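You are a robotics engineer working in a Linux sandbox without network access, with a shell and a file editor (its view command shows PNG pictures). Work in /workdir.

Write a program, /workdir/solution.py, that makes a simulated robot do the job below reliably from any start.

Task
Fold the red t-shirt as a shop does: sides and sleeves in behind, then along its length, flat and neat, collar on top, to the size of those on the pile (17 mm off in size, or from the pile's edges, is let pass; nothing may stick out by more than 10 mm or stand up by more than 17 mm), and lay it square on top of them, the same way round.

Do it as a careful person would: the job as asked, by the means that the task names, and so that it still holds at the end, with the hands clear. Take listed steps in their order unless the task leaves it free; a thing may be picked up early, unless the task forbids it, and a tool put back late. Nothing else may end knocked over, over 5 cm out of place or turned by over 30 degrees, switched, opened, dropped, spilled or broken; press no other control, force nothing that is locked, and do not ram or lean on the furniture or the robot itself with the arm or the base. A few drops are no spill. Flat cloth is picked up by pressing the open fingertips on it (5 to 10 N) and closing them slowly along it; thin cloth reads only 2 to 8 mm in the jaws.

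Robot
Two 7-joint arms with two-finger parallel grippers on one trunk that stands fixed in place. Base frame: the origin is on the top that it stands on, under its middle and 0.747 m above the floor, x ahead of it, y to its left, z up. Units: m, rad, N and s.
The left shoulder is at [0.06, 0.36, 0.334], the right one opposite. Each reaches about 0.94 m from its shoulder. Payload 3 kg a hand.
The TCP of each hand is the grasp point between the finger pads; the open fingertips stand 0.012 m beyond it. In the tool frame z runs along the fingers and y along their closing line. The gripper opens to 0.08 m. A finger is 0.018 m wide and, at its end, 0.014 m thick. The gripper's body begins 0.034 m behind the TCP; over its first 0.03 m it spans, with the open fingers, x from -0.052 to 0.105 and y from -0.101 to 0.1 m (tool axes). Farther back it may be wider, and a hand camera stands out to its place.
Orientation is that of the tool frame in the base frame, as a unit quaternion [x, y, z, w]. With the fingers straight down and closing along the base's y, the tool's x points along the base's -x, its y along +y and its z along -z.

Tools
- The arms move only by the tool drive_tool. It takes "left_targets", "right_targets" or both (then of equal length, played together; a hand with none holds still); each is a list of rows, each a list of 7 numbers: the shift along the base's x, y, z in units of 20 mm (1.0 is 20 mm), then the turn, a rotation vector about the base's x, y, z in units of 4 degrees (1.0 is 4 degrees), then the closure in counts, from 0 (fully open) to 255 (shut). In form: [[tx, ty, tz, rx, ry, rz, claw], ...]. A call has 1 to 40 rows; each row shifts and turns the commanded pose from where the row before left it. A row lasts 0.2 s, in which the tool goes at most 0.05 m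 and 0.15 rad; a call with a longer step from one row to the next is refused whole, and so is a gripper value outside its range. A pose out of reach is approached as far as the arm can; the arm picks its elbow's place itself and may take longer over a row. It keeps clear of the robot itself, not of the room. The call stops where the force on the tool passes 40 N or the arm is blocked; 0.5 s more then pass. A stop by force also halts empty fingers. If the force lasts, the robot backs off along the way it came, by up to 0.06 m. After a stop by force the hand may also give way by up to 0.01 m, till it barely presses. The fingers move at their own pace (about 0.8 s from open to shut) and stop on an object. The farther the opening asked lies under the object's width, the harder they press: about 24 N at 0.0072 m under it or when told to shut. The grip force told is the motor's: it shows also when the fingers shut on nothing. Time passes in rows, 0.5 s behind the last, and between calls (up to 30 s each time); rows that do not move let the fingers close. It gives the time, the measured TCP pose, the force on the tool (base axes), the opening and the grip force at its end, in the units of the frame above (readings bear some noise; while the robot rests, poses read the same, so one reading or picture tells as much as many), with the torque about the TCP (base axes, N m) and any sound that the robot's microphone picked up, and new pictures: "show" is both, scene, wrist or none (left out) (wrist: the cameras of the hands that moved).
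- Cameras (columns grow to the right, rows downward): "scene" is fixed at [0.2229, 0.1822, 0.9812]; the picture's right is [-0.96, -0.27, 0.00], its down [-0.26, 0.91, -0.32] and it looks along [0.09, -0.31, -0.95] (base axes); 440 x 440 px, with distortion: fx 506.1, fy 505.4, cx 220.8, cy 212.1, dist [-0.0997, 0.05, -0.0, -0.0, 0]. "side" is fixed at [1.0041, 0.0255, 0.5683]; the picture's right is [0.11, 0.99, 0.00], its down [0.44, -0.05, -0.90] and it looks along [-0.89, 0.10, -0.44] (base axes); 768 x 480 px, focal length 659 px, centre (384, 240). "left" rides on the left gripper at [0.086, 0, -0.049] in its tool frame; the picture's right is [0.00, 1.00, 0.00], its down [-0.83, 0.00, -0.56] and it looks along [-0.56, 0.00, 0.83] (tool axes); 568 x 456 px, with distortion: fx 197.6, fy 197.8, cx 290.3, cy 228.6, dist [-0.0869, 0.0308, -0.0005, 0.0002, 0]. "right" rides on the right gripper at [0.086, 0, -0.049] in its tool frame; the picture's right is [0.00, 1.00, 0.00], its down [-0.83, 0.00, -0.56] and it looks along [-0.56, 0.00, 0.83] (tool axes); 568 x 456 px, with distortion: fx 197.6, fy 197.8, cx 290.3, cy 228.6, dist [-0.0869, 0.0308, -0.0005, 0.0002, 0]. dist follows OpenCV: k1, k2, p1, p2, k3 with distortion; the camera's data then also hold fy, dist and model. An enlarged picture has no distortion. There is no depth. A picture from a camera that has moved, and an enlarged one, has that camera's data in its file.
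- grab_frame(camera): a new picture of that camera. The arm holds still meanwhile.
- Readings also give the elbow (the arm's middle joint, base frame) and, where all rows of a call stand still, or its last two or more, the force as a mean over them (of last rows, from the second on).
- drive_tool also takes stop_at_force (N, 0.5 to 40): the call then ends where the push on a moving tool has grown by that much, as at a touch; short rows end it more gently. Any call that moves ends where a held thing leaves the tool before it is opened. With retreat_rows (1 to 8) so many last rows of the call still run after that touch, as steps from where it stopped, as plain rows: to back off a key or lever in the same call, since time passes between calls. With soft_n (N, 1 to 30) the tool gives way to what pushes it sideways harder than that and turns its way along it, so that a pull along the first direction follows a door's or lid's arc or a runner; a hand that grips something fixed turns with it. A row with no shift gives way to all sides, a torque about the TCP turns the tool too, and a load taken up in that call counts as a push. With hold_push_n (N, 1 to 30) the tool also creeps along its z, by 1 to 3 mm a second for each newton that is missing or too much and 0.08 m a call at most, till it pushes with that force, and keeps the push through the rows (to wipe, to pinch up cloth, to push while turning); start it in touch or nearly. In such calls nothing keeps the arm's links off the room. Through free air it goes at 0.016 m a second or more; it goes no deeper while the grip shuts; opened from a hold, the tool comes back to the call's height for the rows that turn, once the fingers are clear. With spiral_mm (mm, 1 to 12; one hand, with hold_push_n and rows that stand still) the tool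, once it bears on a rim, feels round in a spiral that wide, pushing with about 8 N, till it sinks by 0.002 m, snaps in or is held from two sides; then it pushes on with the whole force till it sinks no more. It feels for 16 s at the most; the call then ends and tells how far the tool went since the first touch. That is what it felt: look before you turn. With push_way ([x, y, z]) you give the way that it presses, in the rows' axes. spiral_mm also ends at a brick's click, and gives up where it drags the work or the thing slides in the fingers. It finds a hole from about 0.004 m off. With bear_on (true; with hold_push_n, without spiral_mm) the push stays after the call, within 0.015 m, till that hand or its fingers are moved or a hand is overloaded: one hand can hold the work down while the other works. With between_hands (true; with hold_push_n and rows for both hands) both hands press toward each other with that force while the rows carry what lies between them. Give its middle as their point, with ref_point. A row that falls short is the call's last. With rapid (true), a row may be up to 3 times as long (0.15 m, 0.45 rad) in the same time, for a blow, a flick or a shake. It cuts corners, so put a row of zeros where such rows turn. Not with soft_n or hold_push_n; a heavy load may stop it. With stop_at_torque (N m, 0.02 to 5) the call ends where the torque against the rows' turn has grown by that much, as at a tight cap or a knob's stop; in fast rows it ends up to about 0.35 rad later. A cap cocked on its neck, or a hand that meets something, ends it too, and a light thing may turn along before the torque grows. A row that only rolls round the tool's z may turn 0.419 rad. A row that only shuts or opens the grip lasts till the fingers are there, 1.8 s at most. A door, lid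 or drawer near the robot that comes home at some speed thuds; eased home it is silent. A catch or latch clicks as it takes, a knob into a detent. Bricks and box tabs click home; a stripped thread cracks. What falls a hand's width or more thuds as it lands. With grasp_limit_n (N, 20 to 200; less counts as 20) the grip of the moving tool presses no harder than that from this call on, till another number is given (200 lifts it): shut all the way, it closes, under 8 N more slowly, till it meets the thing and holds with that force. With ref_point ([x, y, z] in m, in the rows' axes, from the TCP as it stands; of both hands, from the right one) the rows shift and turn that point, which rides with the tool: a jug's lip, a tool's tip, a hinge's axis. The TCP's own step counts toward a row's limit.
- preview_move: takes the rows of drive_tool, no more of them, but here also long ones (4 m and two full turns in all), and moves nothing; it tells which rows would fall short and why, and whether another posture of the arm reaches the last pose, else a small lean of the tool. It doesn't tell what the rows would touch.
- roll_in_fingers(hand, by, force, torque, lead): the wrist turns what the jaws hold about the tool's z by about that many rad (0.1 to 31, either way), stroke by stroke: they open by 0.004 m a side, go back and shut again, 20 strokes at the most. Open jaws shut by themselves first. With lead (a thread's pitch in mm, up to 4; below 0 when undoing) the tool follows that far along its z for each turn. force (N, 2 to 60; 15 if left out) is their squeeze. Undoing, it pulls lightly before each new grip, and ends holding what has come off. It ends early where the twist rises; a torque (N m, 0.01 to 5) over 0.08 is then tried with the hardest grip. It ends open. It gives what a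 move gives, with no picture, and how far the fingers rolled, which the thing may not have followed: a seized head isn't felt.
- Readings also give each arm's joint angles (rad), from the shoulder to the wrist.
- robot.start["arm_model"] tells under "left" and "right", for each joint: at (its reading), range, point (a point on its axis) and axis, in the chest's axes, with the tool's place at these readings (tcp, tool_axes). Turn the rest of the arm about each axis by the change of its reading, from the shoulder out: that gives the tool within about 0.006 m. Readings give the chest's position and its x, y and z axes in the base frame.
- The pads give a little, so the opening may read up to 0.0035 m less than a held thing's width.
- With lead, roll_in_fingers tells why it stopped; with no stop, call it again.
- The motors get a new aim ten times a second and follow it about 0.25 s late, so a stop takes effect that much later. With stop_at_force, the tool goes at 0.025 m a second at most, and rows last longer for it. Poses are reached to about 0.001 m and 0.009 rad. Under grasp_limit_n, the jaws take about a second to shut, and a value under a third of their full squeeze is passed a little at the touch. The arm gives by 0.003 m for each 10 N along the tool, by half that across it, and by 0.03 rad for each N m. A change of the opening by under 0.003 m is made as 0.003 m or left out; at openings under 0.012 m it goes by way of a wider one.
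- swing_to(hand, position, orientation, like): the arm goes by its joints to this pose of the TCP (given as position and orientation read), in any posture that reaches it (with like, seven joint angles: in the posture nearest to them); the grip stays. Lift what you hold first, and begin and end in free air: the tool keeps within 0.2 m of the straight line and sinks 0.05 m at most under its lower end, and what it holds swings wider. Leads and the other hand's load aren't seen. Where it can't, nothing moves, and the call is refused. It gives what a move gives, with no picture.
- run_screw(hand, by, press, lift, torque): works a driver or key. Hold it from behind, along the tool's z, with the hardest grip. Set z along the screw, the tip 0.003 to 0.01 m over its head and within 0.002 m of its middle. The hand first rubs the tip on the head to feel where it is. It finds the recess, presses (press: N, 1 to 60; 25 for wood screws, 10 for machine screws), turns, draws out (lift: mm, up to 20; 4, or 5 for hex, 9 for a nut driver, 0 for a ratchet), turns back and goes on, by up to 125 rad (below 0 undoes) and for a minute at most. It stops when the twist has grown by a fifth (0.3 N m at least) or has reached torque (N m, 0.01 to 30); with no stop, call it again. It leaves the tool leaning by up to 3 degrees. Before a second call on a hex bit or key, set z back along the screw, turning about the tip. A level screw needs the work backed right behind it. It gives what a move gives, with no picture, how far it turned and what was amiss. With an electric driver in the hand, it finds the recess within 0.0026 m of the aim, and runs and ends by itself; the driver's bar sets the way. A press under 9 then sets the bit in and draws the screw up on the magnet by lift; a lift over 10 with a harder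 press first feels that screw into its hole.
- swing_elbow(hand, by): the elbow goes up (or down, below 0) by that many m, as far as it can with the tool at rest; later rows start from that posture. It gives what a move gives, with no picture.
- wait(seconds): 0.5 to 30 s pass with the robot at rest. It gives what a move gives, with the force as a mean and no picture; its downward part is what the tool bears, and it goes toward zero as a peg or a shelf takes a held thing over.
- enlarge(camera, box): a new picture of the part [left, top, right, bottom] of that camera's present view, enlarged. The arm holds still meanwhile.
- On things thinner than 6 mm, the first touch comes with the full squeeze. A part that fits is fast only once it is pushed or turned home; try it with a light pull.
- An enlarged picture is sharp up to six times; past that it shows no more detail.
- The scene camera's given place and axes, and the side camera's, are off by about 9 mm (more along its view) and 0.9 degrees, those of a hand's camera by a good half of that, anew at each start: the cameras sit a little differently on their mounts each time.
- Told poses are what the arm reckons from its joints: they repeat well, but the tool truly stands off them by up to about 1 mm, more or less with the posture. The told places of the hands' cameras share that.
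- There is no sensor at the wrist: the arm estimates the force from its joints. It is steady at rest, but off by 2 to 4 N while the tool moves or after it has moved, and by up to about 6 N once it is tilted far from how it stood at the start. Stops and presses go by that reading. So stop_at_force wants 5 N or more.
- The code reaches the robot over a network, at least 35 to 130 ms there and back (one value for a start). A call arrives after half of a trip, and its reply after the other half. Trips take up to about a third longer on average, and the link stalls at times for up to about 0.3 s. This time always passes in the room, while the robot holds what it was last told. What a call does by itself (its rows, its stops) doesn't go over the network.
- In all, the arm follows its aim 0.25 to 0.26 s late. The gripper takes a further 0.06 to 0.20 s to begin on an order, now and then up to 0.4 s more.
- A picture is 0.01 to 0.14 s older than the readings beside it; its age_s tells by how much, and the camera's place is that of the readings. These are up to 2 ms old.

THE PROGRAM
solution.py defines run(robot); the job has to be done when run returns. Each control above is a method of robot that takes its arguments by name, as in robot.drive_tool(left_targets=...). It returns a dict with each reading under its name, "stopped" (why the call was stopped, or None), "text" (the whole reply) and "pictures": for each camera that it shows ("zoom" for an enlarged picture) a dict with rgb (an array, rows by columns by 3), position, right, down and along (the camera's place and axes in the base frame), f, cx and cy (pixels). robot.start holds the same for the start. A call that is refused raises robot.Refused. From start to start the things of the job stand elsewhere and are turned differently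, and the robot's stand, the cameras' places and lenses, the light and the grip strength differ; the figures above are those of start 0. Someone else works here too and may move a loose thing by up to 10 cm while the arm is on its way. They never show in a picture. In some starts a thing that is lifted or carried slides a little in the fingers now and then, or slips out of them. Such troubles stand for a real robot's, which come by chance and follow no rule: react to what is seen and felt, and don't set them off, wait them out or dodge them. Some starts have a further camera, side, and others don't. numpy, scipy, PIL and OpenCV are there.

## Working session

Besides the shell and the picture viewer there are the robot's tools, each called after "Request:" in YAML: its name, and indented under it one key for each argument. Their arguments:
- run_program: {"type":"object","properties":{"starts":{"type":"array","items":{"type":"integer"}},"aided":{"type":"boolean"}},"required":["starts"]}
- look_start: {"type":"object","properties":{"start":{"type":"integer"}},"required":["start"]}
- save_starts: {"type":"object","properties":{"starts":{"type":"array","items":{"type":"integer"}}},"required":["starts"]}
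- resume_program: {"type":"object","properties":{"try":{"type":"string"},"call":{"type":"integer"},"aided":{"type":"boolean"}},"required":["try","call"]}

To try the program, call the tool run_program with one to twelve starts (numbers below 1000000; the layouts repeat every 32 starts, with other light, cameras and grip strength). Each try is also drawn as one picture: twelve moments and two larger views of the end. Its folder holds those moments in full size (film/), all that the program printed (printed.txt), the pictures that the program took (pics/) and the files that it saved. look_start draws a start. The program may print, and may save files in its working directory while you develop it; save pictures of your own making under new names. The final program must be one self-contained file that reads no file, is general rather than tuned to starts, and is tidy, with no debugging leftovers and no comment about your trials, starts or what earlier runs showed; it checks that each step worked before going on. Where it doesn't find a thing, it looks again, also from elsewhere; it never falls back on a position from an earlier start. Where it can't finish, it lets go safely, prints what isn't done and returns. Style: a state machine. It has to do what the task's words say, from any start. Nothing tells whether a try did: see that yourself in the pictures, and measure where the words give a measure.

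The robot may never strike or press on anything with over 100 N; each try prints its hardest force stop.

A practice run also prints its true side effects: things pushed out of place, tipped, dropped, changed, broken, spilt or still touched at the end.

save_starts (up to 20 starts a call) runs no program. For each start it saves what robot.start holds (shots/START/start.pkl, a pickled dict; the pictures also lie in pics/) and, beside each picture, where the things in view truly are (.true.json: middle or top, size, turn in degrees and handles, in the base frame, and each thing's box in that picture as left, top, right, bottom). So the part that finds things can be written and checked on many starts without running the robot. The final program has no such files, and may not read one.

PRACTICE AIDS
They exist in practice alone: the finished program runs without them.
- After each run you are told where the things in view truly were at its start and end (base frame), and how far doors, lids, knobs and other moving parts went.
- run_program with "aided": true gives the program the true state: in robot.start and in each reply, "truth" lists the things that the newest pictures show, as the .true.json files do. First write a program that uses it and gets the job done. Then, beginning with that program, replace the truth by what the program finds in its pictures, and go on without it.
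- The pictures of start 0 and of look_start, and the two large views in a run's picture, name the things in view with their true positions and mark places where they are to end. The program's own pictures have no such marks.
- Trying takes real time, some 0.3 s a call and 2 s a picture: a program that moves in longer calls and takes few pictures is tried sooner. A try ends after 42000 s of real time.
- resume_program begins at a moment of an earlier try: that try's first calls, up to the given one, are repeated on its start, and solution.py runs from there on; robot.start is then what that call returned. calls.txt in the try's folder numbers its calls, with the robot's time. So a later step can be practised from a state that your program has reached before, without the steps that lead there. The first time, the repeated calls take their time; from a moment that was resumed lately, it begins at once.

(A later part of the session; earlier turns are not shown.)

```bash
cd /workdir/dev; cat m40_hands.py
```

```text
# ----------------------------------------------------------------------------------------------
# Handling cloth
# ----------------------------------------------------------------------------------------------

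HOVER, LIGHT_PUSH = 0.09, 0.002
STROKE_END = LENGTH + 0.01
# How far the pile stays behind a hand that draws it along.
LAG = 0.008
# How much of a folded shirt is taken between the fingers to carry it, and how far it then hangs down.
BITE, HANGING = 0.07, 0.19
WORK_AREA = ((-0.1, -0.75), (0.75, 0.75))
# Poses of the left hand for a wide view, as place, yaw and pitch; those of the right hand are opposite.
WIDE_VIEWS = (([0.375, 0.3, 0.49], 0, 22), ([0.33, 0.5, 0.47], 35, 10), ([0.36, 0.22, 0.49], -10, 0))


class Grip:
    """Where to pinch, along which heading the fingers close, and by how many degrees that may be off."""

    def __init__(self, place, closing, play=12, opening=0.03, lean=(0.0, 0.0)):
        self.place, self.closing, self.play = np.asarray(place, float), closing, play
        self.opening, self.lean = opening, lean


def part(ways, first, last=None):
    return {hand: w[first:last] for hand, w in ways.items()}


def tip_rise(pitch):
    """How high the middle of a pitched fingertip stands when its edge touches."""
    return 0.008 * abs(math.sin(math.radians(pitch)))


def touching(way):
    """Where the middle of the fingertips stands when they touch a waypoint's place with their lower edge."""
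    return way.tip + at(-0.007 * np.clip(way.pitch / 25, -1, 1) * direction(way.yaw), tip_rise(way.pitch))


def excess(*amounts):
    """The sum of the squares of those amounts that are above zero, in square centimetres."""
    return sum(np.maximum(0, 100 * amount) ** 2 for amount in amounts)


def mirrored(half):
    """The corners round a shape, from those along its left half."""
    return np.vstack([half, np.array(half)[::-1] * [1, -1, 1]])


def filled(corners):
    """Places all over the shape with these corners; further columns are blended along with them."""
    corners = np.array(corners, float)
    rim = np.vstack([np.linspace(a, b, int(norm((b - a)[:2]) / 0.08) + 1, endpoint=False)
                     for a, b in zip(corners, np.roll(corners, -1, axis=0))])
    middle = rim.mean(axis=0)
    return np.vstack([rim, (rim[::2] + middle) / 2, middle])


class Bench:
    """The robot at its table: looks, finds room, and pinches, carries and lets go of cloth."""

    def __init__(self, robot):
        self.robot, self.body = robot, Body(robot)
        self.table = self.pile = None
        self.camera_shifts = {hand: np.zeros(3) for hand in HANDS}
        self.camera_turns = {hand: np.zeros(3) for hand in HANDS}

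    def set_pile(self, pile):
        self.pile = self.body.pile = pile

    # Looking

    def picture(self, hand, data=None):
        picture = Picture(data or self.robot.grab_frame(camera=hand)["pictures"][hand])
        picture.correct(self.body.measured(hand), self.camera_shifts[hand], self.camera_turns[hand])
        return picture

    def enlarged(self, hand, picture, points):
        pixels = np.clip(picture.project(points), 0, picture.size)
        box = np.r_[pixels.min(axis=0), pixels.max(axis=0)].astype(int)
        if (box[2:] - box[:2]).min() < 20:
            return picture
        return self.picture(hand, self.robot.enlarge(camera=hand, box=box.tolist())["pictures"]["zoom"])

    def go(self, ways):
        """Takes empty hands to these waypoints, one for each."""
        ways = {h: [w] for h, w in ways.items() if norm(self.body.now[h].pose[:3] - w.tip) > 0.01}
        if ways:
            self.begin(self.body.plan([ways]))

    def view(self, place, yaw, pitch):
        """Takes the left hand to this pose, and the right one opposite."""
        self.go({h: Way(np.multiply(place, [1, SIDE[h], 1]), yaw * SIDE[h], pitch, give=EXACT) for h in HANDS})

    def rest(self):
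        """Takes the hands to where they see the table from the mast to its edge."""
        deep = np.interp(self.table.far, [0.52, 0.68], [0, 1])
        self.view(rest_place("left") + 0.08 * deep * UP, 0, 18 - 3 * deep)

    def stand_aside(self, hand):
        self.go({hand: Way(np.array([0.31, 0.58 * SIDE[hand], 0.3]), 40 * SIDE[hand], 10, give=EXACT)})

    def look(self, thickness=0.005):
        """The outline of the red shirt on the table, seen by both hands."""
        height = self.table.height + thickness
        self.rest()
        for next_view in (*WIDE_VIEWS, None):
            pictures = {h: self.picture(h) for h in HANDS}
            rough = Outline(pictures.values(), is_red, height, self.table, Grid(*WORK_AREA, 0.005))
            if rough.area > 0.006:
                low, high = rough.points.min(axis=0) - 0.05, rough.points.max(axis=0) + 0.05
                corners = np.array([[x, y, height] for x in (low[0], high[0]) for y in (low[1], high[1])])
                outline = Outline([self.enlarged(h, p, corners) for h, p in pictures.items()],
                                  is_red, height, self.table, Grid(low, high, 0.0015))
                if outline.area > 0.006:
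                    return outline
            if next_view:
                self.view(*next_view)
        raise Lost("the red t-shirt is not in sight")

    def look_down(self, place, height, shifts=(0.0,)):
        """Close pictures of this place from above, with a hand shifted sideways by so much for each."""
        hand = self.nearest_first(place)[0]
        bearing = heading(place - self.body.arms[hand].foot)
        plan = self.body.plan([{hand: [Way(at(Frame(place, yaw).place([0.063, shift]), height + 0.25), yaw, 18, give=EXACT)
                                       for shift in shifts]} for yaw in bearing + np.array([0, 30, -30, 70, -70])])
        corners = np.array([at(place + 0.2 * direction(a), height) for a in range(0, 360, 30)])
        self.begin(plan)
        pictures = [self.enlarged(hand, self.picture(hand), corners)]
        for way in plan.ways[hand][1:]:
            self.check(self.body.move({hand: [way]}))
            pictures.append(self.enlarged(hand, self.picture(hand), corners))
        return pictures

    def look_at_pile(self, *colours):
        """The outline of what lies on the pile, for each of these colours."""
        middle, top = self.pile.middle, self.pile.top
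        pictures, grid = self.look_down(middle, top), Grid(middle - 0.2, middle + 0.2, 0.0015)
        return [Outline(pictures, colour, top + 0.011, self.table, grid) for colour in colours]

    def unmoved(self, outline, hand, place):
        """Whether the hand's camera still sees the outline round this place."""
        grid = Grid(place[:2] - 0.08, place[:2] + 0.08, 0.002)
        picture = self.picture(hand)
        rgb, seen = grid.flatten(picture, outline.height)
        seen &= picture.unhidden(np.dstack([grid.xy, np.full(grid.shape, outline.height)])) & outline.shows(grid.xy)
        inside = seen & (outline.grid.sample(outline.plain, grid.xy) > 0.012)
        outside = seen & (outline.depth(grid.xy) < -0.02)
        if not outside.any():
            return True
        red = is_red(*tones(rgb, outside))
        return (inside & ~red).sum() <= 0.15 * inside.sum() and (outside & red).sum() <= 0.15 * outside.sum()

    # Finding room

    def awkward(self, hand, xy, height):
        """A rough price for bringing the fingertips to these places."""
        arms = self.body.arms
        own, other, mast = (np.linalg.norm(xy - p, axis=-1) for p in (arms[hand].foot, arms[OTHER[hand]].foot, 0))
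        passing = (xy[..., 0] - arms[hand].foot[0]) / own * norm(arms["left"].foot - arms["right"].foot)
        amounts = [np.interp(height, [0.1, 0.33], [0.235, 0.15]) - own, (own - 0.74) / 3, own - 0.86, 0.22 - other,
                   (0.16 - passing) * (own > 0.65),
                   np.interp(height, [0.1, 0.2], [0.16, 0.13]) - mast, (0.1 - self.pile.beside(xy)) * (height < 0.04)]
        return (excess(*amounts, *[xy @ normal + 0.12 - far for normal, far in self.body.walls])
                + 0.05 * (height < 0.1) * excess(0.31 - own, 0.25 - mast))

    def crowded(self, xy, margin=0.0, overhang=0.0):
        """A rough price for laying cloth at these places."""
        return excess(0.015 + margin - overhang - self.table.inset(xy),
                      *[0.03 + margin + xy @ outward - far for outward, far in self.table.sides],
                      2 * (0.015 + margin - self.pile.beside(xy)),
                      5 * (0.075 + margin - np.linalg.norm(xy, axis=-1)),
                      1.5 * (margin - beside_plates(xy)))

    def sites(self, angles, cloth, hands, price=None, count=3):
        """The frames that leave the most room, the best one first.

        In the frame's own axes, cloth lists the corners with the overhang allowed there, and hands lists
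        each hand's places with their heights. price adds to that, by origin and angle.
        """
        origins = Grid((0.0, -0.5), (0.68, 0.5), 0.0125).xy.reshape(-1, 2)
        angles, cloth = np.array(angles, float), filled(cloth)
        cloth[-1, 2] = -0.07  # with its middle near the edge, cloth slides off the table
        prices = np.zeros((len(angles), len(origins)))
        for row, angle in zip(prices, angles):
            turn = Frame((0, 0), angle)
            row += 0.5 * self.crowded(origins[:, None] + turn.place(cloth[:, :2]), overhang=cloth[:, 2]).sum(axis=1)
            good = row < row.min() + 150
            row[good] += price(origins[good], angle) if price else 0
            for hand, places in hands.items():
                places = np.array(places, float)
                row[good] += self.awkward(hand, origins[good, None] + turn.place(places[:, :2]), places[:, 2]).sum(axis=1)
            row[~good] = np.inf
        found, dearest = [], 2 * prices.min() + 30
        while len(found) < count and prices.min() < dearest:
            i, j = np.unravel_index(prices.argmin(), prices.shape)
            found.append(Frame(origins[j], angles[i]))
            prices[np.ix_(np.abs(wrap(angles - angles[i])) < 12, np.linalg.norm(origins - origins[j], axis=1) < 0.03)] = np.inf
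        return found

    def routes(self, shifts, cloth=None):
        """For each of these shifts of the pile, a price for drawing it there and the shift at which the route bends."""
        rim = self.pile.frame.place(packet_pattern()[::4])
        bends = shifts[:, None] * [[0.5, 0.5], [1, 0], [0, 1], [1, 0.4], [0.4, 1]]
        plate_gap, prices = min(beside_plates(rim).min() - 0.003, 0.01), 0
        for stop in (bends / 3, 2 * bends / 3, bends, *(bends + share * (shifts[:, None] - bends) for share in (0.3, 0.6, 1))):
            rims = rim + stop[:, :, None]
            prices += excess(plate_gap - beside_plates(rims), 0.07 - np.linalg.norm(rims, axis=-1),
                             -0.03 - self.table.inset(rims), cloth.depth(rims) + 0.02 if cloth else 0).max(axis=-1)
        prices = 20 * prices + 30 * (np.linalg.norm(bends, axis=-1) + np.linalg.norm(shifts[:, None] - bends, axis=-1))
        return prices.min(axis=1), bends[np.arange(len(shifts)), prices.argmin(axis=1)]

    def open_place(self, hand):
        """The middle of the free part of the table."""
        ring = [[*(0.15 * direction(a)), 0] for a in range(0, 360, 45)]
        return self.sites([0], ring, {hand: [[0, 0, 0]]},
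                          lambda origins, _: 20 * np.linalg.norm(origins - [0.32, 0], axis=1), 1)[0].origin

    # Moving

    @staticmethod
    def check(stopped):
        if stopped:
            raise Trouble(f"a move was stopped: {stopped}")

    def begin(self, plan):
        """Takes the hands to the start of a plan, by way of free air where they are hemmed in."""
        try:
            self.check(self.body.begin(plan))
        except NoWay:
            self.lift()
            self.check(self.body.begin(plan))

    def easy_grip(self, hand, place, opening, lean=(0.0, 0.0)):
        """A grip for which the hand may stand as it suits the arm."""
        return Grip(place, heading(place - self.body.arms[hand].foot) + 90, 60, opening, lean)

    def pinching(self, grips, carry, level=None):
        """The ways to take these grips, carry them along these waypoints and let go: one for each turn of the hands."""
        level, choices = self.table.height if level is None else level, []
        for hand, grip in grips.items():
            bearing = heading(grip.place - self.body.arms[hand].foot)
            end = next(way.tip for way in reversed(carry[hand]) if way.tip is not None)
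            leave = [Way(claw=claw_for(grip.opening)), Way(end + 0.03 * UP),
                     Way(end + 0.05 * UP + 0.06 * unit(rest_place(hand) - end), give=FREE)]
            choices.append([[Way(at(grip.place, level + HOVER), bearing + turn, give=(grip.play, 20, 0), lean=grip.lean),
                             Way(at(grip.place, level + 0.03)), Way(at(grip.place, level), claw=claw_for(grip.opening))]
                            + carry[hand] + leave
                            for turn in sorted((wrap(grip.closing + k - bearing) for k in (90, -90)), key=abs)])
        return [dict(zip(grips, ways)) for ways in itertools.product(*choices)]

    def folding(self, spans, closing, thickness):
        """The ways to fold with both hands. Each span is a place to pinch and the place to lay it on."""
        def apart(start):
            outward = start - spans[:, 0].mean(axis=0)
            return np.interp(norm(outward), [0.06, 0.13], [22, 0]) * unit(outward)

        def arc(start, end):
            middle, level = (start + end) / 2, self.table.height + 0.008
            ways = [Way(at(middle + (start - middle) * math.cos(a), level + 0.75 * norm(start - middle) * math.sin(a)),
                        speed=0.15) for a in np.radians([45, 90, 135])]
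            ways[1].give, ways[1].lean = (15, 20, 20), apart(start)
            return ways + [Way(at(end, self.table.height + thickness), give=(15, 20, 12),
                               lean=20 * unit(end - start) + apart(start), speed=0.12)]

        orders = sorted((dict(zip(HANDS, np.array(order))) for order in (spans, spans[::-1])),
                        key=lambda order: sum(self.awkward(h, span, 0).sum() - 20 * SIDE[h] * span[0, 1]
                                              for h, span in order.items()))
        return [ways for order in orders for ways in self.pinching(
            {h: Grip(span[0], closing, 15, 0.026, apart(span[0])) for h, span in order.items()},
            {h: arc(*span) for h, span in order.items()})]

    def sliding(self, places, frame, goal):
        """The ways to slide cloth from one frame to another with both hands, on two of these places of its own."""
        turn, middle = wrap(goal.angle - frame.angle), places.mean(axis=0)
        steps = int(abs(turn) // 15) + 1
        paths = np.array([frame.toward(goal, share, middle).place(places) for share in np.linspace(0, 1, steps + 1)])
        left, right = ((self.awkward(h, paths, 0) + excess(0.035 - self.table.inset(paths))).max(axis=0) for h in HANDS)
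        apart = paths[:, :, None] - paths[:, None]
        prices = left[:, None] + right + (0.3 * excess(0.24 - np.linalg.norm(apart, axis=-1))
                                          + 0.02 * excess(0.15 - apart[..., 1])).max(axis=0)
        # Cloth that trails behind a hand stays smooth; far ahead of both hands it wrinkles.
        drifts = Frame((0, 0), frame.angle + turn / 2).own(paths[-1, ::3] - paths[0, ::3])
        drifts /= np.maximum(np.linalg.norm(drifts, axis=1, keepdims=True), 0.05)
        offsets = places[::3] - places[:, None]
        ahead = (np.linalg.norm(offsets, axis=-1) * np.linalg.norm(drifts, axis=1) + (offsets * drifts).sum(axis=-1)) / 2
        prices += 3 * excess(np.minimum(ahead[:, None], ahead) - 0.05).mean(axis=-1)
        options = []
        for pair in zip(*np.unravel_index(np.argsort(prices, axis=None)[:9:4], prices.shape)):
            options += self.pinching(
                {h: Grip(paths[0, i], heading(paths[:, i].mean(axis=0) - self.body.arms[h].foot) + 90 - turn / 2, 60, 0.02)
                 for h, i in zip(HANDS, pair)},
                {h: [Way(at(place, self.table.height), spin=turn / steps, speed=0.1) for place in paths[1:, i]]
                 for h, i in zip(HANDS, pair)})
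        return options

    def stroking(self, frame, start):
        """The ways to stroke up the middle of a shirt with one hand, while the other holds it down near the hem."""
        options, level = [], self.table.height
        first, last = frame.place([[start, 0], [STROKE_END, 0]])
        for aside, holder in itertools.product((0.0, 0.06, 0.11), HANDS):
            hold, hand = frame.place([max(start - 0.17, 0.03), aside * SIDE[holder]]), OTHER[holder]
            if self.awkward(holder, hold, 0) < 12:
                options += self.pinching(
                    {holder: self.easy_grip(holder, hold, 0.05), hand: self.easy_grip(hand, first, 0.015, 15 * unit(first - hold))},
                    {holder: [Way(at(hold, level))], hand: [Way(at(last, level), speed=0.1)]})
        return options

    def laying(self, frame, level, pile, hands=HANDS):
        """The ways to lift a folded shirt by its fold and lay it on a pile, collar end first.

        The pinches reach in as far as the sleeves, so that the side folds don't swing open as it hangs.
        """
        goal, hang = pile.frame, pile.top + HANGING
        turn = wrap(goal.angle - frame.angle)
        halfway = Frame((frame.place([0.08, 0]) + goal.place([0.225, 0])) / 2, frame.angle + turn / 2)
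        halfway.origin[0] = max(halfway.origin[0], 0.3)
        steps = [(frame, 0.04, level + 0.1, 0, 15), (frame, 0.08, hang + 0.03, 0, 25),
                 (halfway, 0, hang + 0.04, turn / 2, 30), (goal, 0.225, hang + 0.03, turn / 2, 35),
                 (goal, 0.215, hang, 0, 35), (goal, 0.12, hang - 0.095, 0, 30), (goal, BITE - 0.024, pile.top + 0.014, 0, 12)]
        grips, ways = {}, {}
        for hand in hands:
            side = SIDE[hand] * np.sign(goal.axes[1, 1]) * (len(hands) - 1)
            grips[hand] = Grip(frame.place([BITE / 2 - 0.004, 0.05 * side]), frame.angle, 3 + 9 * abs(side),
                               BITE + 0.008, 15 * side * frame.axes[1])
            ways[hand] = [Way(at(site.place([along, 0.05 * side]), height), give=(10 * abs(side), 12, roll), spin=spin,
                              lean=20 * side * site.axes[1], speed=0.15, rows=3) for site, along, height, spin, roll in steps]
        return self.pinching(grips, ways, level)

    def dragging(self, legs):
        """The ways to draw the pile through these shifts, by a hand on its top."""
        places, top = self.pile.middle + np.array(legs), self.pile.top
        return [ways for hand in self.nearest_first(places[0]) for ways in self.pinching(
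            {hand: Grip(self.pile.middle, heading(places[0] - self.body.arms[hand].foot) + 90, 60, 0.075)},
            {hand: [Way(at(place, top), speed=0.08) for place in places]}, top)]

    def patting(self, own, opening):
        """The ways to press on the top of the pile at this place of its own, with the fingers across it."""
        place = self.pile.frame.place(own)
        return [ways for hand in self.nearest_first(place) for ways in self.pinching(
            {hand: Grip(place, self.pile.frame.angle + 90, 10, opening)}, {hand: [Way(at(place, self.pile.top))]}, self.pile.top)]

    def nearest_first(self, place):
        return sorted(HANDS, key=lambda hand: norm(place - self.body.arms[hand].foot))

    def cost(self, options, enough=14.0, pile=None):
        """The cost of the easiest of these moves with the pile standing so; infinite where there is no way."""
        self.body.pile = pile or self.pile
        try:
            return self.body.plan(options, enough).cost
        except NoWay:
            return math.inf
        finally:
            self.body.pile = self.pile

    def holds(self, hand):
        return self.body.now[hand].claw == SHUT and self.body.opening(hand) > 0.0008

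    def yielded(self, hand):
        """How far the fingertips stand above the place that they are told."""
        return self.body.tip(hand)[2] - self.body.now[hand].pose[2]

    def press(self, ways, thickness):
        """Goes gently down toward these waypoints till the fingertips bear on cloth of at most this thickness.

        The push is felt by how far the arm gives. Gives the places to tell the hands for a light push. These
        always lie above the table top, on which the closing fingers would judder.
        """
        body = self.body
        floors = {h: touching(w) for h, w in ways.items()}
        self.check(body.move({h: [Way(floors[h] + (thickness + left) * UP, claw=w.claw, speed=speed)
                                  for left, speed in ((0.024, 0.15), (0.009, 0.04), (0.004, 0.013))] for h, w in ways.items()}))
        unloaded, free = {h: np.clip(self.yielded(h), -0.004, 0.001) for h in ways}, body.last
        lowest = {h: self.table.height + tip_rise(w.pitch) + 0.0005 - unloaded[h] for h, w in ways.items()}

        def bears(hand):
            force = body.last[hand + "_ft_force"][2] - free[hand + "_ft_force"][2]
            return (self.yielded(hand) - unloaded[hand] > (0.0008 if force > 2 else 0.0016)
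                    or body.now[hand].pose[2] < lowest[hand] + 0.0002)

        for _ in range(round((thickness + 0.02) / 0.0025)):
            steps = {h: [Way(at(floors[h], max(body.now[h].pose[2] - 0.0025, lowest[h])))] for h in ways if not bears(h)}
            if not steps:
                return {h: at(floors[h], max(body.tip(h)[2] - unloaded[h] - LIGHT_PUSH, lowest[h])) for h in ways}
            if body.fell_short():
                break
            self.check(body.move(steps))
        raise Trouble("the fingertips found nothing to bear on")

    def touch(self, plan, outline, thickness):
        """Sets the fingertips on the cloth as planned, unless it has been moved. Gives the places for a light push."""
        self.begin(plan)
        if outline and not all(self.unmoved(outline, hand, w[2].tip) for hand, w in plan.ways.items()):
            raise Trouble("the t-shirt is no longer where it was seen")
        return self.press({h: w[2] for h, w in plan.ways.items()}, thickness)

    def pinch(self, plan, outline, thickness):
        """Takes the grips of a plan. Gives the rest of the plan."""
        body, tips = self.body, self.touch(plan, outline, thickness)
        for _ in range(4):
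            openings = np.arange(max(map(body.opening, tips)), 0.012, -0.006)
            stopped = body.move({h: [Way(tip, claw=claw_for(opening)) for opening in openings]
                                 + [Way(tip, claw=SHUT), Way(tip + 0.011 * UP)] for h, tip in tips.items()})
            # Cloth that buckles between the closing fingers may be told as lost.
            if not stopped or "left the tool" not in stopped:
                break
        self.check(stopped)
        if not all(self.holds(hand) for hand in plan.ways):
            raise Trouble("a pinch took no cloth")
        return part(plan.ways, 3)

    def push(self, plan, outline, thickness, deeper=0.0):
        """Slides what is under the open fingertips along a plan."""
        tips = self.touch(plan, outline, thickness)
        ways = {h: [Way(w.tip + (tip[2] - deeper - plan.ways[h][2].tip[2]) * UP, w.yaw, w.pitch, w.roll, EXACT, speed=w.speed)
                    for w in plan.ways[h][2:]] for h, tip in tips.items()}
        self.check(self.body.move(part(ways, 0, -3)))
        self.leave(ways)

    def drag(self, shift, thickness, cloth=None):
        """Draws the pile along by this shift, round the outline of cloth on the table."""
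        bend = self.routes(shift[None], cloth)[1][0]
        self.stand_aside(self.nearest_first(self.pile.middle + bend)[1])
        self.push(self.body.plan(self.dragging((bend, shift + LAG * unit(shift - bend)))), None, thickness, LIGHT_PUSH)
        self.set_pile(self.pile.moved(shift))

    def carry(self, ways):
        """Carries the pinched cloth along the rest of a plan and lets go of it."""
        self.check(self.body.move(part(ways, 0, -3)))
        if not all(self.holds(hand) for hand in ways):
            raise Trouble("the cloth slipped out of the fingers")
        self.leave(ways)

    def leave(self, ways):
        """Makes the last steps of a plan, which open the hands and lift them, as far as there is room."""
        self.check(self.try_moves(part(ways, -3, last) for last in (None, -1, -2)))

    def try_moves(self, moves):
        """Makes the first of these moves that there is room for."""
        for ways in moves:
            try:
                return self.body.move(ways)
            except NoWay:
                continue
        return None

    def let_go(self):
        """Puts down on the table whatever is held, opens the hands and lifts them clear."""
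        body, level = self.body, self.table.height
        holding = [h for h in HANDS if self.holds(h)]
        if holding and max(body.tip(h)[2] for h in holding) > level + 0.05:
            middle = np.mean([body.tip(h) for h in holding], axis=0)
            shift = at(self.open_place(holding[0]) - middle[:2], 0)
            self.try_moves({h: [Way(body.tip(h) + share * shift, give=FREE),
                                Way(at(body.tip(h) + share * shift, level + height), give=FREE)] for h in holding}
                           for height in (0.05, 0.1) for share in (1.0, 0.7, 0.4))
        body.move({h: [Way(claw=claw_for(0.04))] for h in HANDS})
        self.lift()

    def lift(self):
        """Raises the hands that are low, and takes them apart."""
        body = self.body
        for hand in sorted(HANDS, key=lambda h: -body.tip(h)[2]):
            tip = body.tip(hand)
            outward, apart = unit(tip[:2] - body.arms[hand].foot), unit((tip - body.tip(OTHER[hand]))[:2])
            shifts = 0.04 * apart, 0.06 * outward, 0.1 * direction(0), -0.08 * outward
            self.try_moves({hand: [Way(tip + at(shift, 0.1) / 4), Way(at(tip[:2] + shift, body.table + height), give=give)]}
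                           for height in (0.2, 0.1) if body.table + height > tip[2] + 0.02
                           for give in (FREE, None) for shift in shifts)
```

```bash
cd /workdir/dev; sed -n 274,287p m50_job.py; cat m30_sight.py | sed -n 1,175p; cat c2.py; cat c9.py; cat mk.py; ls
```

```text
        own = self.frame.own(self.outline.points)
        return self.draw(self.outline.points[np.argmax(own[:, 1] + 0.1 * own[:, 0])], "right")

    def draw(self, corner, hand):
        bench, level = self.bench, self.bench.table.height
        place, outward = self.outline.tip(corner, self.inset(0.012))
        if bench.awkward(hand, place, 0) + bench.crowded(place, 0.01) > 6:
            return self.gather
        bench.stand_aside(OTHER[hand])
        cloth = mirrored([[0, 0.07, 0], [0.12, 0.11, 0.02], [0.3, 0.1, 0.03], [0.52, 0.02, 0]])
        hands = {hand: [[-0.03, 0, 0.53], [0.45, 0, 0.07], [0.52, 0, 0]], OTHER[hand]: [[0, 0, 0]]}
        across = 90 * SIDE[hand]
        options = []
        for site in bench.sites(across + np.arange(-45, 46, 5), cloth, hands, lambda origins, angle: (


def tones(rgb, ground):
    """The colours in units of the table top's, which is the bright part of the given cells."""
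    values = rgb[ground].astype(np.float32)
    white = np.median(values[values[:, 1] >= np.percentile(values[:, 1], 80)], axis=0)
    return np.moveaxis((cv2.GaussianBlur(rgb.astype(np.float32), (0, 0), 0.7) + 3) / (white + 3), 2, 0)


def is_red(red, green, blue):
    return (red > 1.32 * green) & (red > 1.28 * blue) & (green * green < 1.3 * red * blue)


def is_blue(red, green, blue):
    return (blue > 1.35 * red) & (blue > 1.16 * green)


def is_red_or_blue(*tone):
    return is_red(*tone) | is_blue(*tone)


def largest_patch(mask):
    """The largest connected part of a mask, with its holes filled."""
    mask = cv2.morphologyEx(mask.astype(np.uint8), cv2.MORPH_OPEN, np.ones((3, 3), np.uint8))
    contours = cv2.findContours(mask, cv2.RETR_EXTERNAL, cv2.CHAIN_APPROX_SIMPLE)[0]
    patch = np.zeros_like(mask)
    if contours:
        cv2.drawContours(patch, [max(contours, key=cv2.contourArea)], 0, 1, -1)
    return patch > 0


# ----------------------------------------------------------------------------------------------
# Shapes
#
# A place on a shirt is two numbers: how far up from the hem, and how far to the left of the middle.
# ----------------------------------------------------------------------------------------------

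BODY, SHOULDER, LENGTH = 0.156, 0.419, 0.436
SLEEVE_TIP = np.array([0.33, 0.248])
HALF_SHIRT = np.array([[0, BODY], [0.253, BODY], [0.25, 0.199], SLEEVE_TIP, [0.384, 0.16], [0.421, 0.07],
                       [LENGTH, 0.054], [0.425, 0.03]])
PACKET = np.array([0.22, 0.18])


def pattern(right=-1.0, left=1.0, bottom=0.0):
    """Points evenly spread round a t-shirt that is cut off at these lines."""
    corners = np.vstack([HALF_SHIRT, HALF_SHIRT[::-1] * [1, -1]])
    for column, bound, sign in ((1, right, 1), (1, left, -1), (0, bottom, 1)):
        kept = []
        for a, b in zip(corners, np.roll(corners, -1, axis=0)):
            in_a, in_b = sign * (a[column] - bound), sign * (b[column] - bound)
            kept += [a] if in_a >= 0 else []
            kept += [a + (b - a) * in_a / (in_a - in_b)] if in_a * in_b < 0 else []
        corners = np.array(kept)
    corners = np.vstack([corners, corners[:1]])
    run = np.r_[0, np.cumsum(np.linalg.norm(np.diff(corners, axis=0), axis=1))]
    marks = np.arange(0, run[-1], 0.006)
    return np.c_[np.interp(marks, run, corners[:, 0]), np.interp(marks, run, corners[:, 1])]


def packet_pattern(size=PACKET):
    """Points round a folded t-shirt, counted from the middle of its fold."""
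    return pattern(-size[1] / 2, size[1] / 2, LENGTH - size[0]) - [LENGTH - size[0], 0]


class Frame:
    """A shirt's own axes on the table: the origin, the heading from hem to collar, and the scales."""

    def __init__(self, origin, angle, scale=(1.0, 1.0)):
        self.origin, self.angle, self.scale = np.array(origin, float), float(angle), np.array(scale, float)
        self.axes = np.array([direction(angle), direction(angle + 90)])

    def place(self, own):
        return self.origin + (np.asarray(own, float) * self.scale) @ self.axes

    def own(self, xy):
        return (np.asarray(xy, float)[..., :2] - self.origin) @ self.axes.T / self.scale

    def toward(self, goal, share, pivot):
        """The frame so far on the way to another, with this place of its own going straight."""
        turned = Frame((1 - share) * self.place(pivot) + share * goal.place(pivot),
                       self.angle + share * wrap(goal.angle - self.angle))
        return Frame(turned.place(-pivot), turned.angle)


class Outline:
    """A patch of one colour on a level plane, as far as all the pictures agree on it."""

    def __init__(self, pictures, colour, height, table, grid):
        self.grid, self.height = grid, height
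        on_table = table.covers(grid.xy)
        self.seen, coloured, ruled_out = np.zeros((3, *grid.shape), bool)
        for picture in pictures:
            rgb, seen = grid.flatten(picture, height)
            seen &= on_table & picture.unhidden(np.dstack([grid.xy, np.full(grid.shape, height)]))
            if seen.any():
                mask = seen & colour(*tones(rgb, seen))
                coloured |= mask
                ruled_out |= seen & ~ndimage.binary_fill_holes(mask)
                self.seen |= seen
        self.mask = largest_patch(self.seen & ~ruled_out)
        self.area = self.mask.sum() * grid.cell ** 2
        self.printed = (self.mask & ~coloured).sum() * grid.cell ** 2
        self.points = grid.xy[self.mask]
        self.middle = self.points.mean(axis=0) if self.area else None
        inside, outside, self.in_view, self.plain = (
            grid.cell * (cv2.distanceTransform(m.astype(np.uint8), cv2.DIST_L2, 5) - 0.5)
            for m in (self.mask | ~self.seen, ~self.mask, self.seen, self.mask & coloured))
        self.depths = np.where(self.mask, inside, -outside)

    def depth(self, xy):
        """How far inside the patch these places are."""
        return self.grid.sample(self.depths, xy, -0.1)

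    def shows(self, xy):
        return self.grid.sample(self.in_view, xy) > 0.006

    def agreement(self, xy, within=0.007):
        """For each of these places, how well it lies on the outline, from 0 to 1; unseen ones count a half."""
        return np.where(self.shows(xy), np.exp(-(self.depth(xy) / within) ** 2), 0.5)

    def refine(self, frame, points):
        """The frame near this one in which the points lie best on the outline."""
        middle = points.mean(axis=0)

        def framed(x):
            trial = Frame((0, 0), frame.angle + 300 * x[2], frame.scale * (1 + 5 * x[3:]))
            return Frame(frame.place(middle) + x[:2] - trial.place(middle), trial.angle, trial.scale)

        def gaps(x):
            trial = framed(x)
            xy = trial.place(points)
            return np.r_[self.depth(xy) * self.shows(xy), np.repeat(0.015 * (trial.scale - 1), 8)]

        x = np.zeros(5)
        for softness in (0.01, 0.003):
            x = optimize.least_squares(gaps, x, loss="cauchy", f_scale=softness, x_scale=0.01, max_nfev=15).x
        return framed(x)

    def fit(self, points, angles=range(0, 360, 4)):
        """The frame in which a pattern lies best on the outline, going by its lower edge."""
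        angles, cells, bottom = np.array(angles, float), self.points[::5], points[:, 0].min()
        low = points[points[:, 0] < bottom + 0.05, 1]
        frames = []
        for angle in angles:
            own = Frame((0, 0), angle).own(cells)
            edge = np.percentile(own[:, 0], 2) - 0.006
            across = np.percentile(own[own[:, 0] < edge + 0.05, 1], [2, 98]).mean()
            frames.append(Frame(Frame((0, 0), angle).place([edge - bottom, across - (low.min() + low.max()) / 2]), angle))
        scores = np.array([self.agreement(f.place(points), 0.014).mean() for f in frames])
        best = []
        while len(best) < 4 and scores.max() > 0:
            best.append(self.refine(frames[scores.argmax()], points))
            scores[np.abs(wrap(angles - angles[scores.argmax()])) < 25] = 0
        return max(best, key=lambda f: self.agreement(f.place(points), 0.005).mean() - np.abs(f.scale - 1).sum())

    def hem(self):
        """The frame of a t-shirt whose hem lies flat on the robot's side of the patch; None if there is no such hem."""
        points = pattern()[pattern()[:, 0] < 0.06]
        frame = self.fit(points, range(-60, 61, 4))
        agreement, parts = self.agreement(frame.place(points), 0.01), np.sign(points[:, 1]) * (points[:, 0] > 0.004)
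        fits = all(agreement[parts == part].mean() > 0.8 for part in (-1, 0, 1)) and abs(frame.scale[1] - 1) < 0.08
        return Frame(frame.origin, frame.angle) if fits else None

    def hull(self):
        return cv2.convexHull(self.points.astype(np.float32))[:, 0]

    def tip(self, place, inset):
        """A place to pinch the corner near this place, and the heading in which that corner points."""
        near = self.points[np.linalg.norm(self.points - place, axis=1) < 0.04]
        outward = unit(place - near.mean(axis=0))
        return place - inset * outward, heading(outward)

    def edge(self, frame, axis, side, first, last):
        """The frame's own places on the edge that faces along one of its axes, from first to last on the other."""
def views(job):
    b=job.body; p=job.bench.pile; h=job.bench.nearest_first(p.middle)[0]; r=job.bench.robot
    note('pile',p.middle,p.frame.angle,p.size,p.top); note(r.T); n=0
    for a in (0,-45*SIDE[h],90*SIDE[h],-80*SIDE[h]):
        try: peek(job,h,at(p.middle+0.27*direction(a),p.top+0.12),p.middle,-38); shoot(job,h,at(p.middle,p.top),0.15); n+=1
        except Trouble as e: pass
        if n>1: break
def go(job):
    try: job.run()
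    except Halt: note('HALT')
    if job.outline is not None and job.bench.pile.beside(job.outline.middle)<0.02 or 'back in' in job.undone: job.bench.look_at_pile(is_red); views(job)
def go(job):
    b=job.bench
    for i in range(2):
        o=job.outline=b.look(); f=o.hem(); rep(job.body,'look')
        own=f.own(o.points); far=own[np.abs(own[:,1])<0.06,0].max(); start=min(2*far-0.417,far-0.04); note('far',far,start)
        P=job.body.plan(b.stroking(f,start,0.45),25)
        b.push(P,o,0.006)
    b.look(); rep(job.body,'end')
"""mk.py [final] | [CONF-expr] [TRY n] [extra.py]: builds solution.py (n = Spy number of a move call with a snapshot)"""
import sys,glob,pickle,zlib,base64,os,re
os.chdir('/workdir/dev'); src=''.join(open(f).read() for f in sorted(glob.glob('m[0-9]*.py'))); a=sys.argv[1:]
if a[:1]!=['final']:
    snaps={}; extra=''.join(open(x).read() for x in a if x.endswith('.py')); a=[x for x in a if not x.endswith('.py')]
    if len(a)>2:
        d=pickle.load(open(f'../runs/{a[1]}/snaps.pkl','rb'))[int(a[2])]; snaps[d['t']]=base64.b64encode(zlib.compress(pickle.dumps(d))).decode()
        L=pickle.load(open(f'../runs/{a[1]}/log.pkl','rb')); n=len(open(f'../runs/{a[1]}/calls.txt').read().strip().split('\n')); print('resume',a[1],'at call',n-len(L)+int(a[2]),d['state'])
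    src+=open('x_dev.py').read()+open('x_run.py').read()+extra+f'\nCONF=dict({a[0] if a else ""})\nSNAPS={snaps!r}\n'
open('../solution.py','w').write(src)
all.sh
base0.py
c1.py
c10.py
c11.py
c2.py
c3.py
c4.py
c5.py
c6.py
c7.py
c8.py
c9.py
calls.py
ce.py
ce2.py
cs.py
ct.py
ct2.py
dbg.py
dry.py
e1.py
e10.py
e11.py
e12.py
e13.py
e14.py
e15.py
e16.py
e17.py
e18.py
e19.py
e2.py
e20.py
e3.py
e4.py
e5.py
e6.py
e7.py
e8.py
e9.py
e_.py
ed.py
edges.pkl
fake.py
fin.py
fo.py
fs.py
hem.py
kin0.py
lay2.py
lays.py
ld.py
lm.py
m00_head.py
m10_motion.py
m20_camera.py
m30_sight.py
m40_hands.py
m50_job.py
map1.py
mk.py
mk.sh
mkl.py
old
old_laying_fold.txt
old_laying_side.txt
old_m50_hemfold.txt
ov.py
pc.py
pk.py
place.py
pr.py
ps.py
rect.py
rope.py
sheet.py
show.sh
sm.sh
some.sh
st.py
t1.py
t10.py
t2.py
t3.py
t4.py
t5.py
t6.py
t7.py
t8.py
t9.py
top.py
truth0.pkl
v5.sh
vis.py
world.py
x_dev.py
x_exp.py
x_run.py
zs.py
```

```bash
cd /workdir/dev; sh sm.sh 064 2>&1 | cut -c1-170 | head -150; cat ov.py; cat sm.sh
```

```text
== 064_start128: (0.22) draw:34 (0.48) spread:51 (0.73) spread:69 (0.74) smooth:87 slide:87 (0.73) smooth:100 (0.86) smooth:116 (0.85) spread:132 (0.61) spread:149 (0.7) 
== 064_start130: (0.22) draw:34 (0.47) spread:51 (0.76) spread:68 (0.71) smooth:86 slide:86 (0.71) smooth:99 (0.72) smooth:115 (0.72) spread:132 (0.47) spread:148 (0.57) 
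      1 PRINT inspect: the red t-shirt is not in sight
      1 PRINT Not done: the t-shirt is not folded.
== 064_start133: (0.22) draw:59 gather:59 (0.23) draw:79 (0.41) spread:97 (0.72) smooth:114 slide:114 (0.72) smooth:127 (0.83) smooth:143 (0.88) spread:158 (0.55) spread:
== 064_start137: (0.22) draw:34 (0.43) spread:50 (0.67) smooth:68 slide:68 recover:80 (0.68) smooth:84 slide:84 (0.68) smooth:97 (0.76) smooth:113 (0.78) spread:128 (0.53
      1 PRINT slide: a move was stopped: stopped in row 5 (right hand): the force on the tool passed its limit at 60 N (the readings are from after the stop);
      1 PRINT inspect: the red t-shirt is not in sight
      1 PRINT Not done: the t-shirt is not folded.
== 064_start139: (0.22) draw:34 (0.46) spread:50 (0.65) spread:67 (0.67) smooth:85 slide:85 (0.68) smooth:99 (0.72) smooth:115 (0.72) spread:131 recover:145 (0.72) spread
      1 PRINT spread: a move was stopped: stopped in row 5 (right hand): the force on the tool passed its limit at 47 N (the readings are from after the stop)
      1 PRINT spread: a move was stopped: stopped in row 5 (right hand): the force on the tool passed its limit at 56 N (the readings are from after the stop)
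== 064_start143: (0.22) draw:34 (0.45) spread:51 (0.71) smooth:68 slide:68 (0.68) smooth:83 recover:89 (0.68) smooth:96 (0.69) spread:113 recover:127 (0.69) spread:131 (0
      1 PRINT smooth: not enough room for the other arm near [0.18 0.02 0.01]
      1 PRINT spread: a move was stopped: stopped in row 5 (right hand): the force on the tool passed its limit at 57 N (the readings are from after the stop)
"""ov.py run... : every look of these runs, rectified, with outline, truth and the following pinch"""
from ld import *
def looks(run):
    L=log(run); sn=snaps(run); out=[]
    for i,e in enumerate(L):
        if e['call']=='enlarge' and L[i-1]['call']=='enlarge' :
            k=max([k for k in sn if k<=e['n']],default=min(sn)); b=sn[k]['bench']; ps=[]
            for j in(i-1,i):
                h=L[j]['kw']['camera']; p=pic(f'/workdir/runs/{run}/p{j+1:03d}_zoom.pkl'); m=[x for x in L[:j] if h+'_orientation' in x]
                if m: p.correct(pose(m[-1],h),b['camera_shifts'][h],b['camera_turns'][h] if 'camera_turns' in b else np.zeros(3))
                ps.append(p)
            T=[t for x in L[:i+1] for t in x.get('truth') or [] if t['name']=='red t-shirt']
            grips=[]
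            for x in L[i+1:]:
                if x['call']=='enlarge': break
                hs=[h for h in S.HANDS if x['kw'].get(h+'_targets') and x['kw'][h+'_targets'][-1][6]==255]
                if hs: grips=[pose(x,h) for h in hs]; break
            out.append((e['n'],ps,b,T[-1] if T else None,grips))
    return out
def draw(ps,b,T,grips,half=None,fit=True):
    tb=b['table']; z=tb.height+0.005
    r=S.Outline(ps,S.is_red,z,tb,S.Grid(*S.WORK_AREA,0.005)); lo,hi=r.points.min(0),r.points.max(0); half=half or (hi-lo).max()/2+0.04; c=(lo+hi)/2
    o=S.Outline(ps,S.is_red,z,tb,S.Grid(lo-.05,hi+.05,0.0015)); g=S.Grid(c-half,c+half,half/300)
    p=min(ps,key=lambda p:S.norm(p.position[:2]-c)); im=g.flatten(p,z)[0].copy()
    px=lambda xy:np.int32(g.index(xy)[...,::-1]*8)
    for k in cv2.findContours(o.mask.astype(np.uint8),0,1)[0]: cv2.polylines(im,[px(o.grid.low+k[:,0,::-1]*o.grid.cell)],1,(0,255,0),1,cv2.LINE_AA,3)
    if T:
        for i,q in enumerate(T['own_corners']+[T['neck']]): cv2.circle(im,tuple(px(q[:2])),24,(0,0,255),-1,8,3)
    for P in grips:
        d=S.direction(P[3]+90)*0.018; cv2.line(im,tuple(px(P[:2]-d)),tuple(px(P[:2]+d)),(0,255,255),2,8,3)
    im=np.ascontiguousarray(im[::-1,::-1])
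    if T:
        for i,q in enumerate(T['own_corners']+[T['neck']]): cv2.putText(im,'0123N'[i],tuple(600-px(q[:2])//8+4),0,0.6,(0,0,255),2)
    return im,o
if __name__=='__main__':
    ims=[]
    for a in sys.argv[2:]:
        run,*sel=a.split(':'); ls=looks(run)
        for n,ps,b,T,grips in ([ls[int(i)] for i in sel[0].split(',') if -len(ls)<=int(i)<len(ls)] if sel else ls[1:]):
            im,o=draw(ps,b,T,grips); ims.append((im,f'{run} #{n} A{o.area:.3f}'+(f" open {T['lies_open']} top {T['top_z']-b['table'].height:.3f}" if T else '')))
    c=int(sys.argv[1]); w=min(600,1500//c); sheet(ims,c,w,w)
# sm.sh RUN: one line of states for each try
for d in /workdir/runs/$1_start*; do echo "== $(basename $d): $(grep '^#\|^END\|HALT\|CRASH' $d/notes.txt | awk '/^#/{ if($3=="inspect") printf "(%s) ",$9; else if($3!~/survey|gauge|align_cameras|make_room|check_folds|measure_pile|finish/) printf "%s:%s ",$3,substr($2,3,length($2)-3); next}{printf "%s ",$0}' | sed 's/fold_//g;s/lay_by_//g;s/_out//g')"; grep '^PRINT\|^TEXT\|Error' $d/notes.txt | sed "s,^TEXT [0-9]*,TEXT," | cut -c1-150 | uniq -c; done
```

```bash
cd /workdir/dev; python3 ov.py 5 064_start130:3,4,5,6,7 064_start137:2,4,5,6,7 064_start139:2,3,4,5,6 064_start143:2,3,4,5,6
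```

```text
(no output)
```

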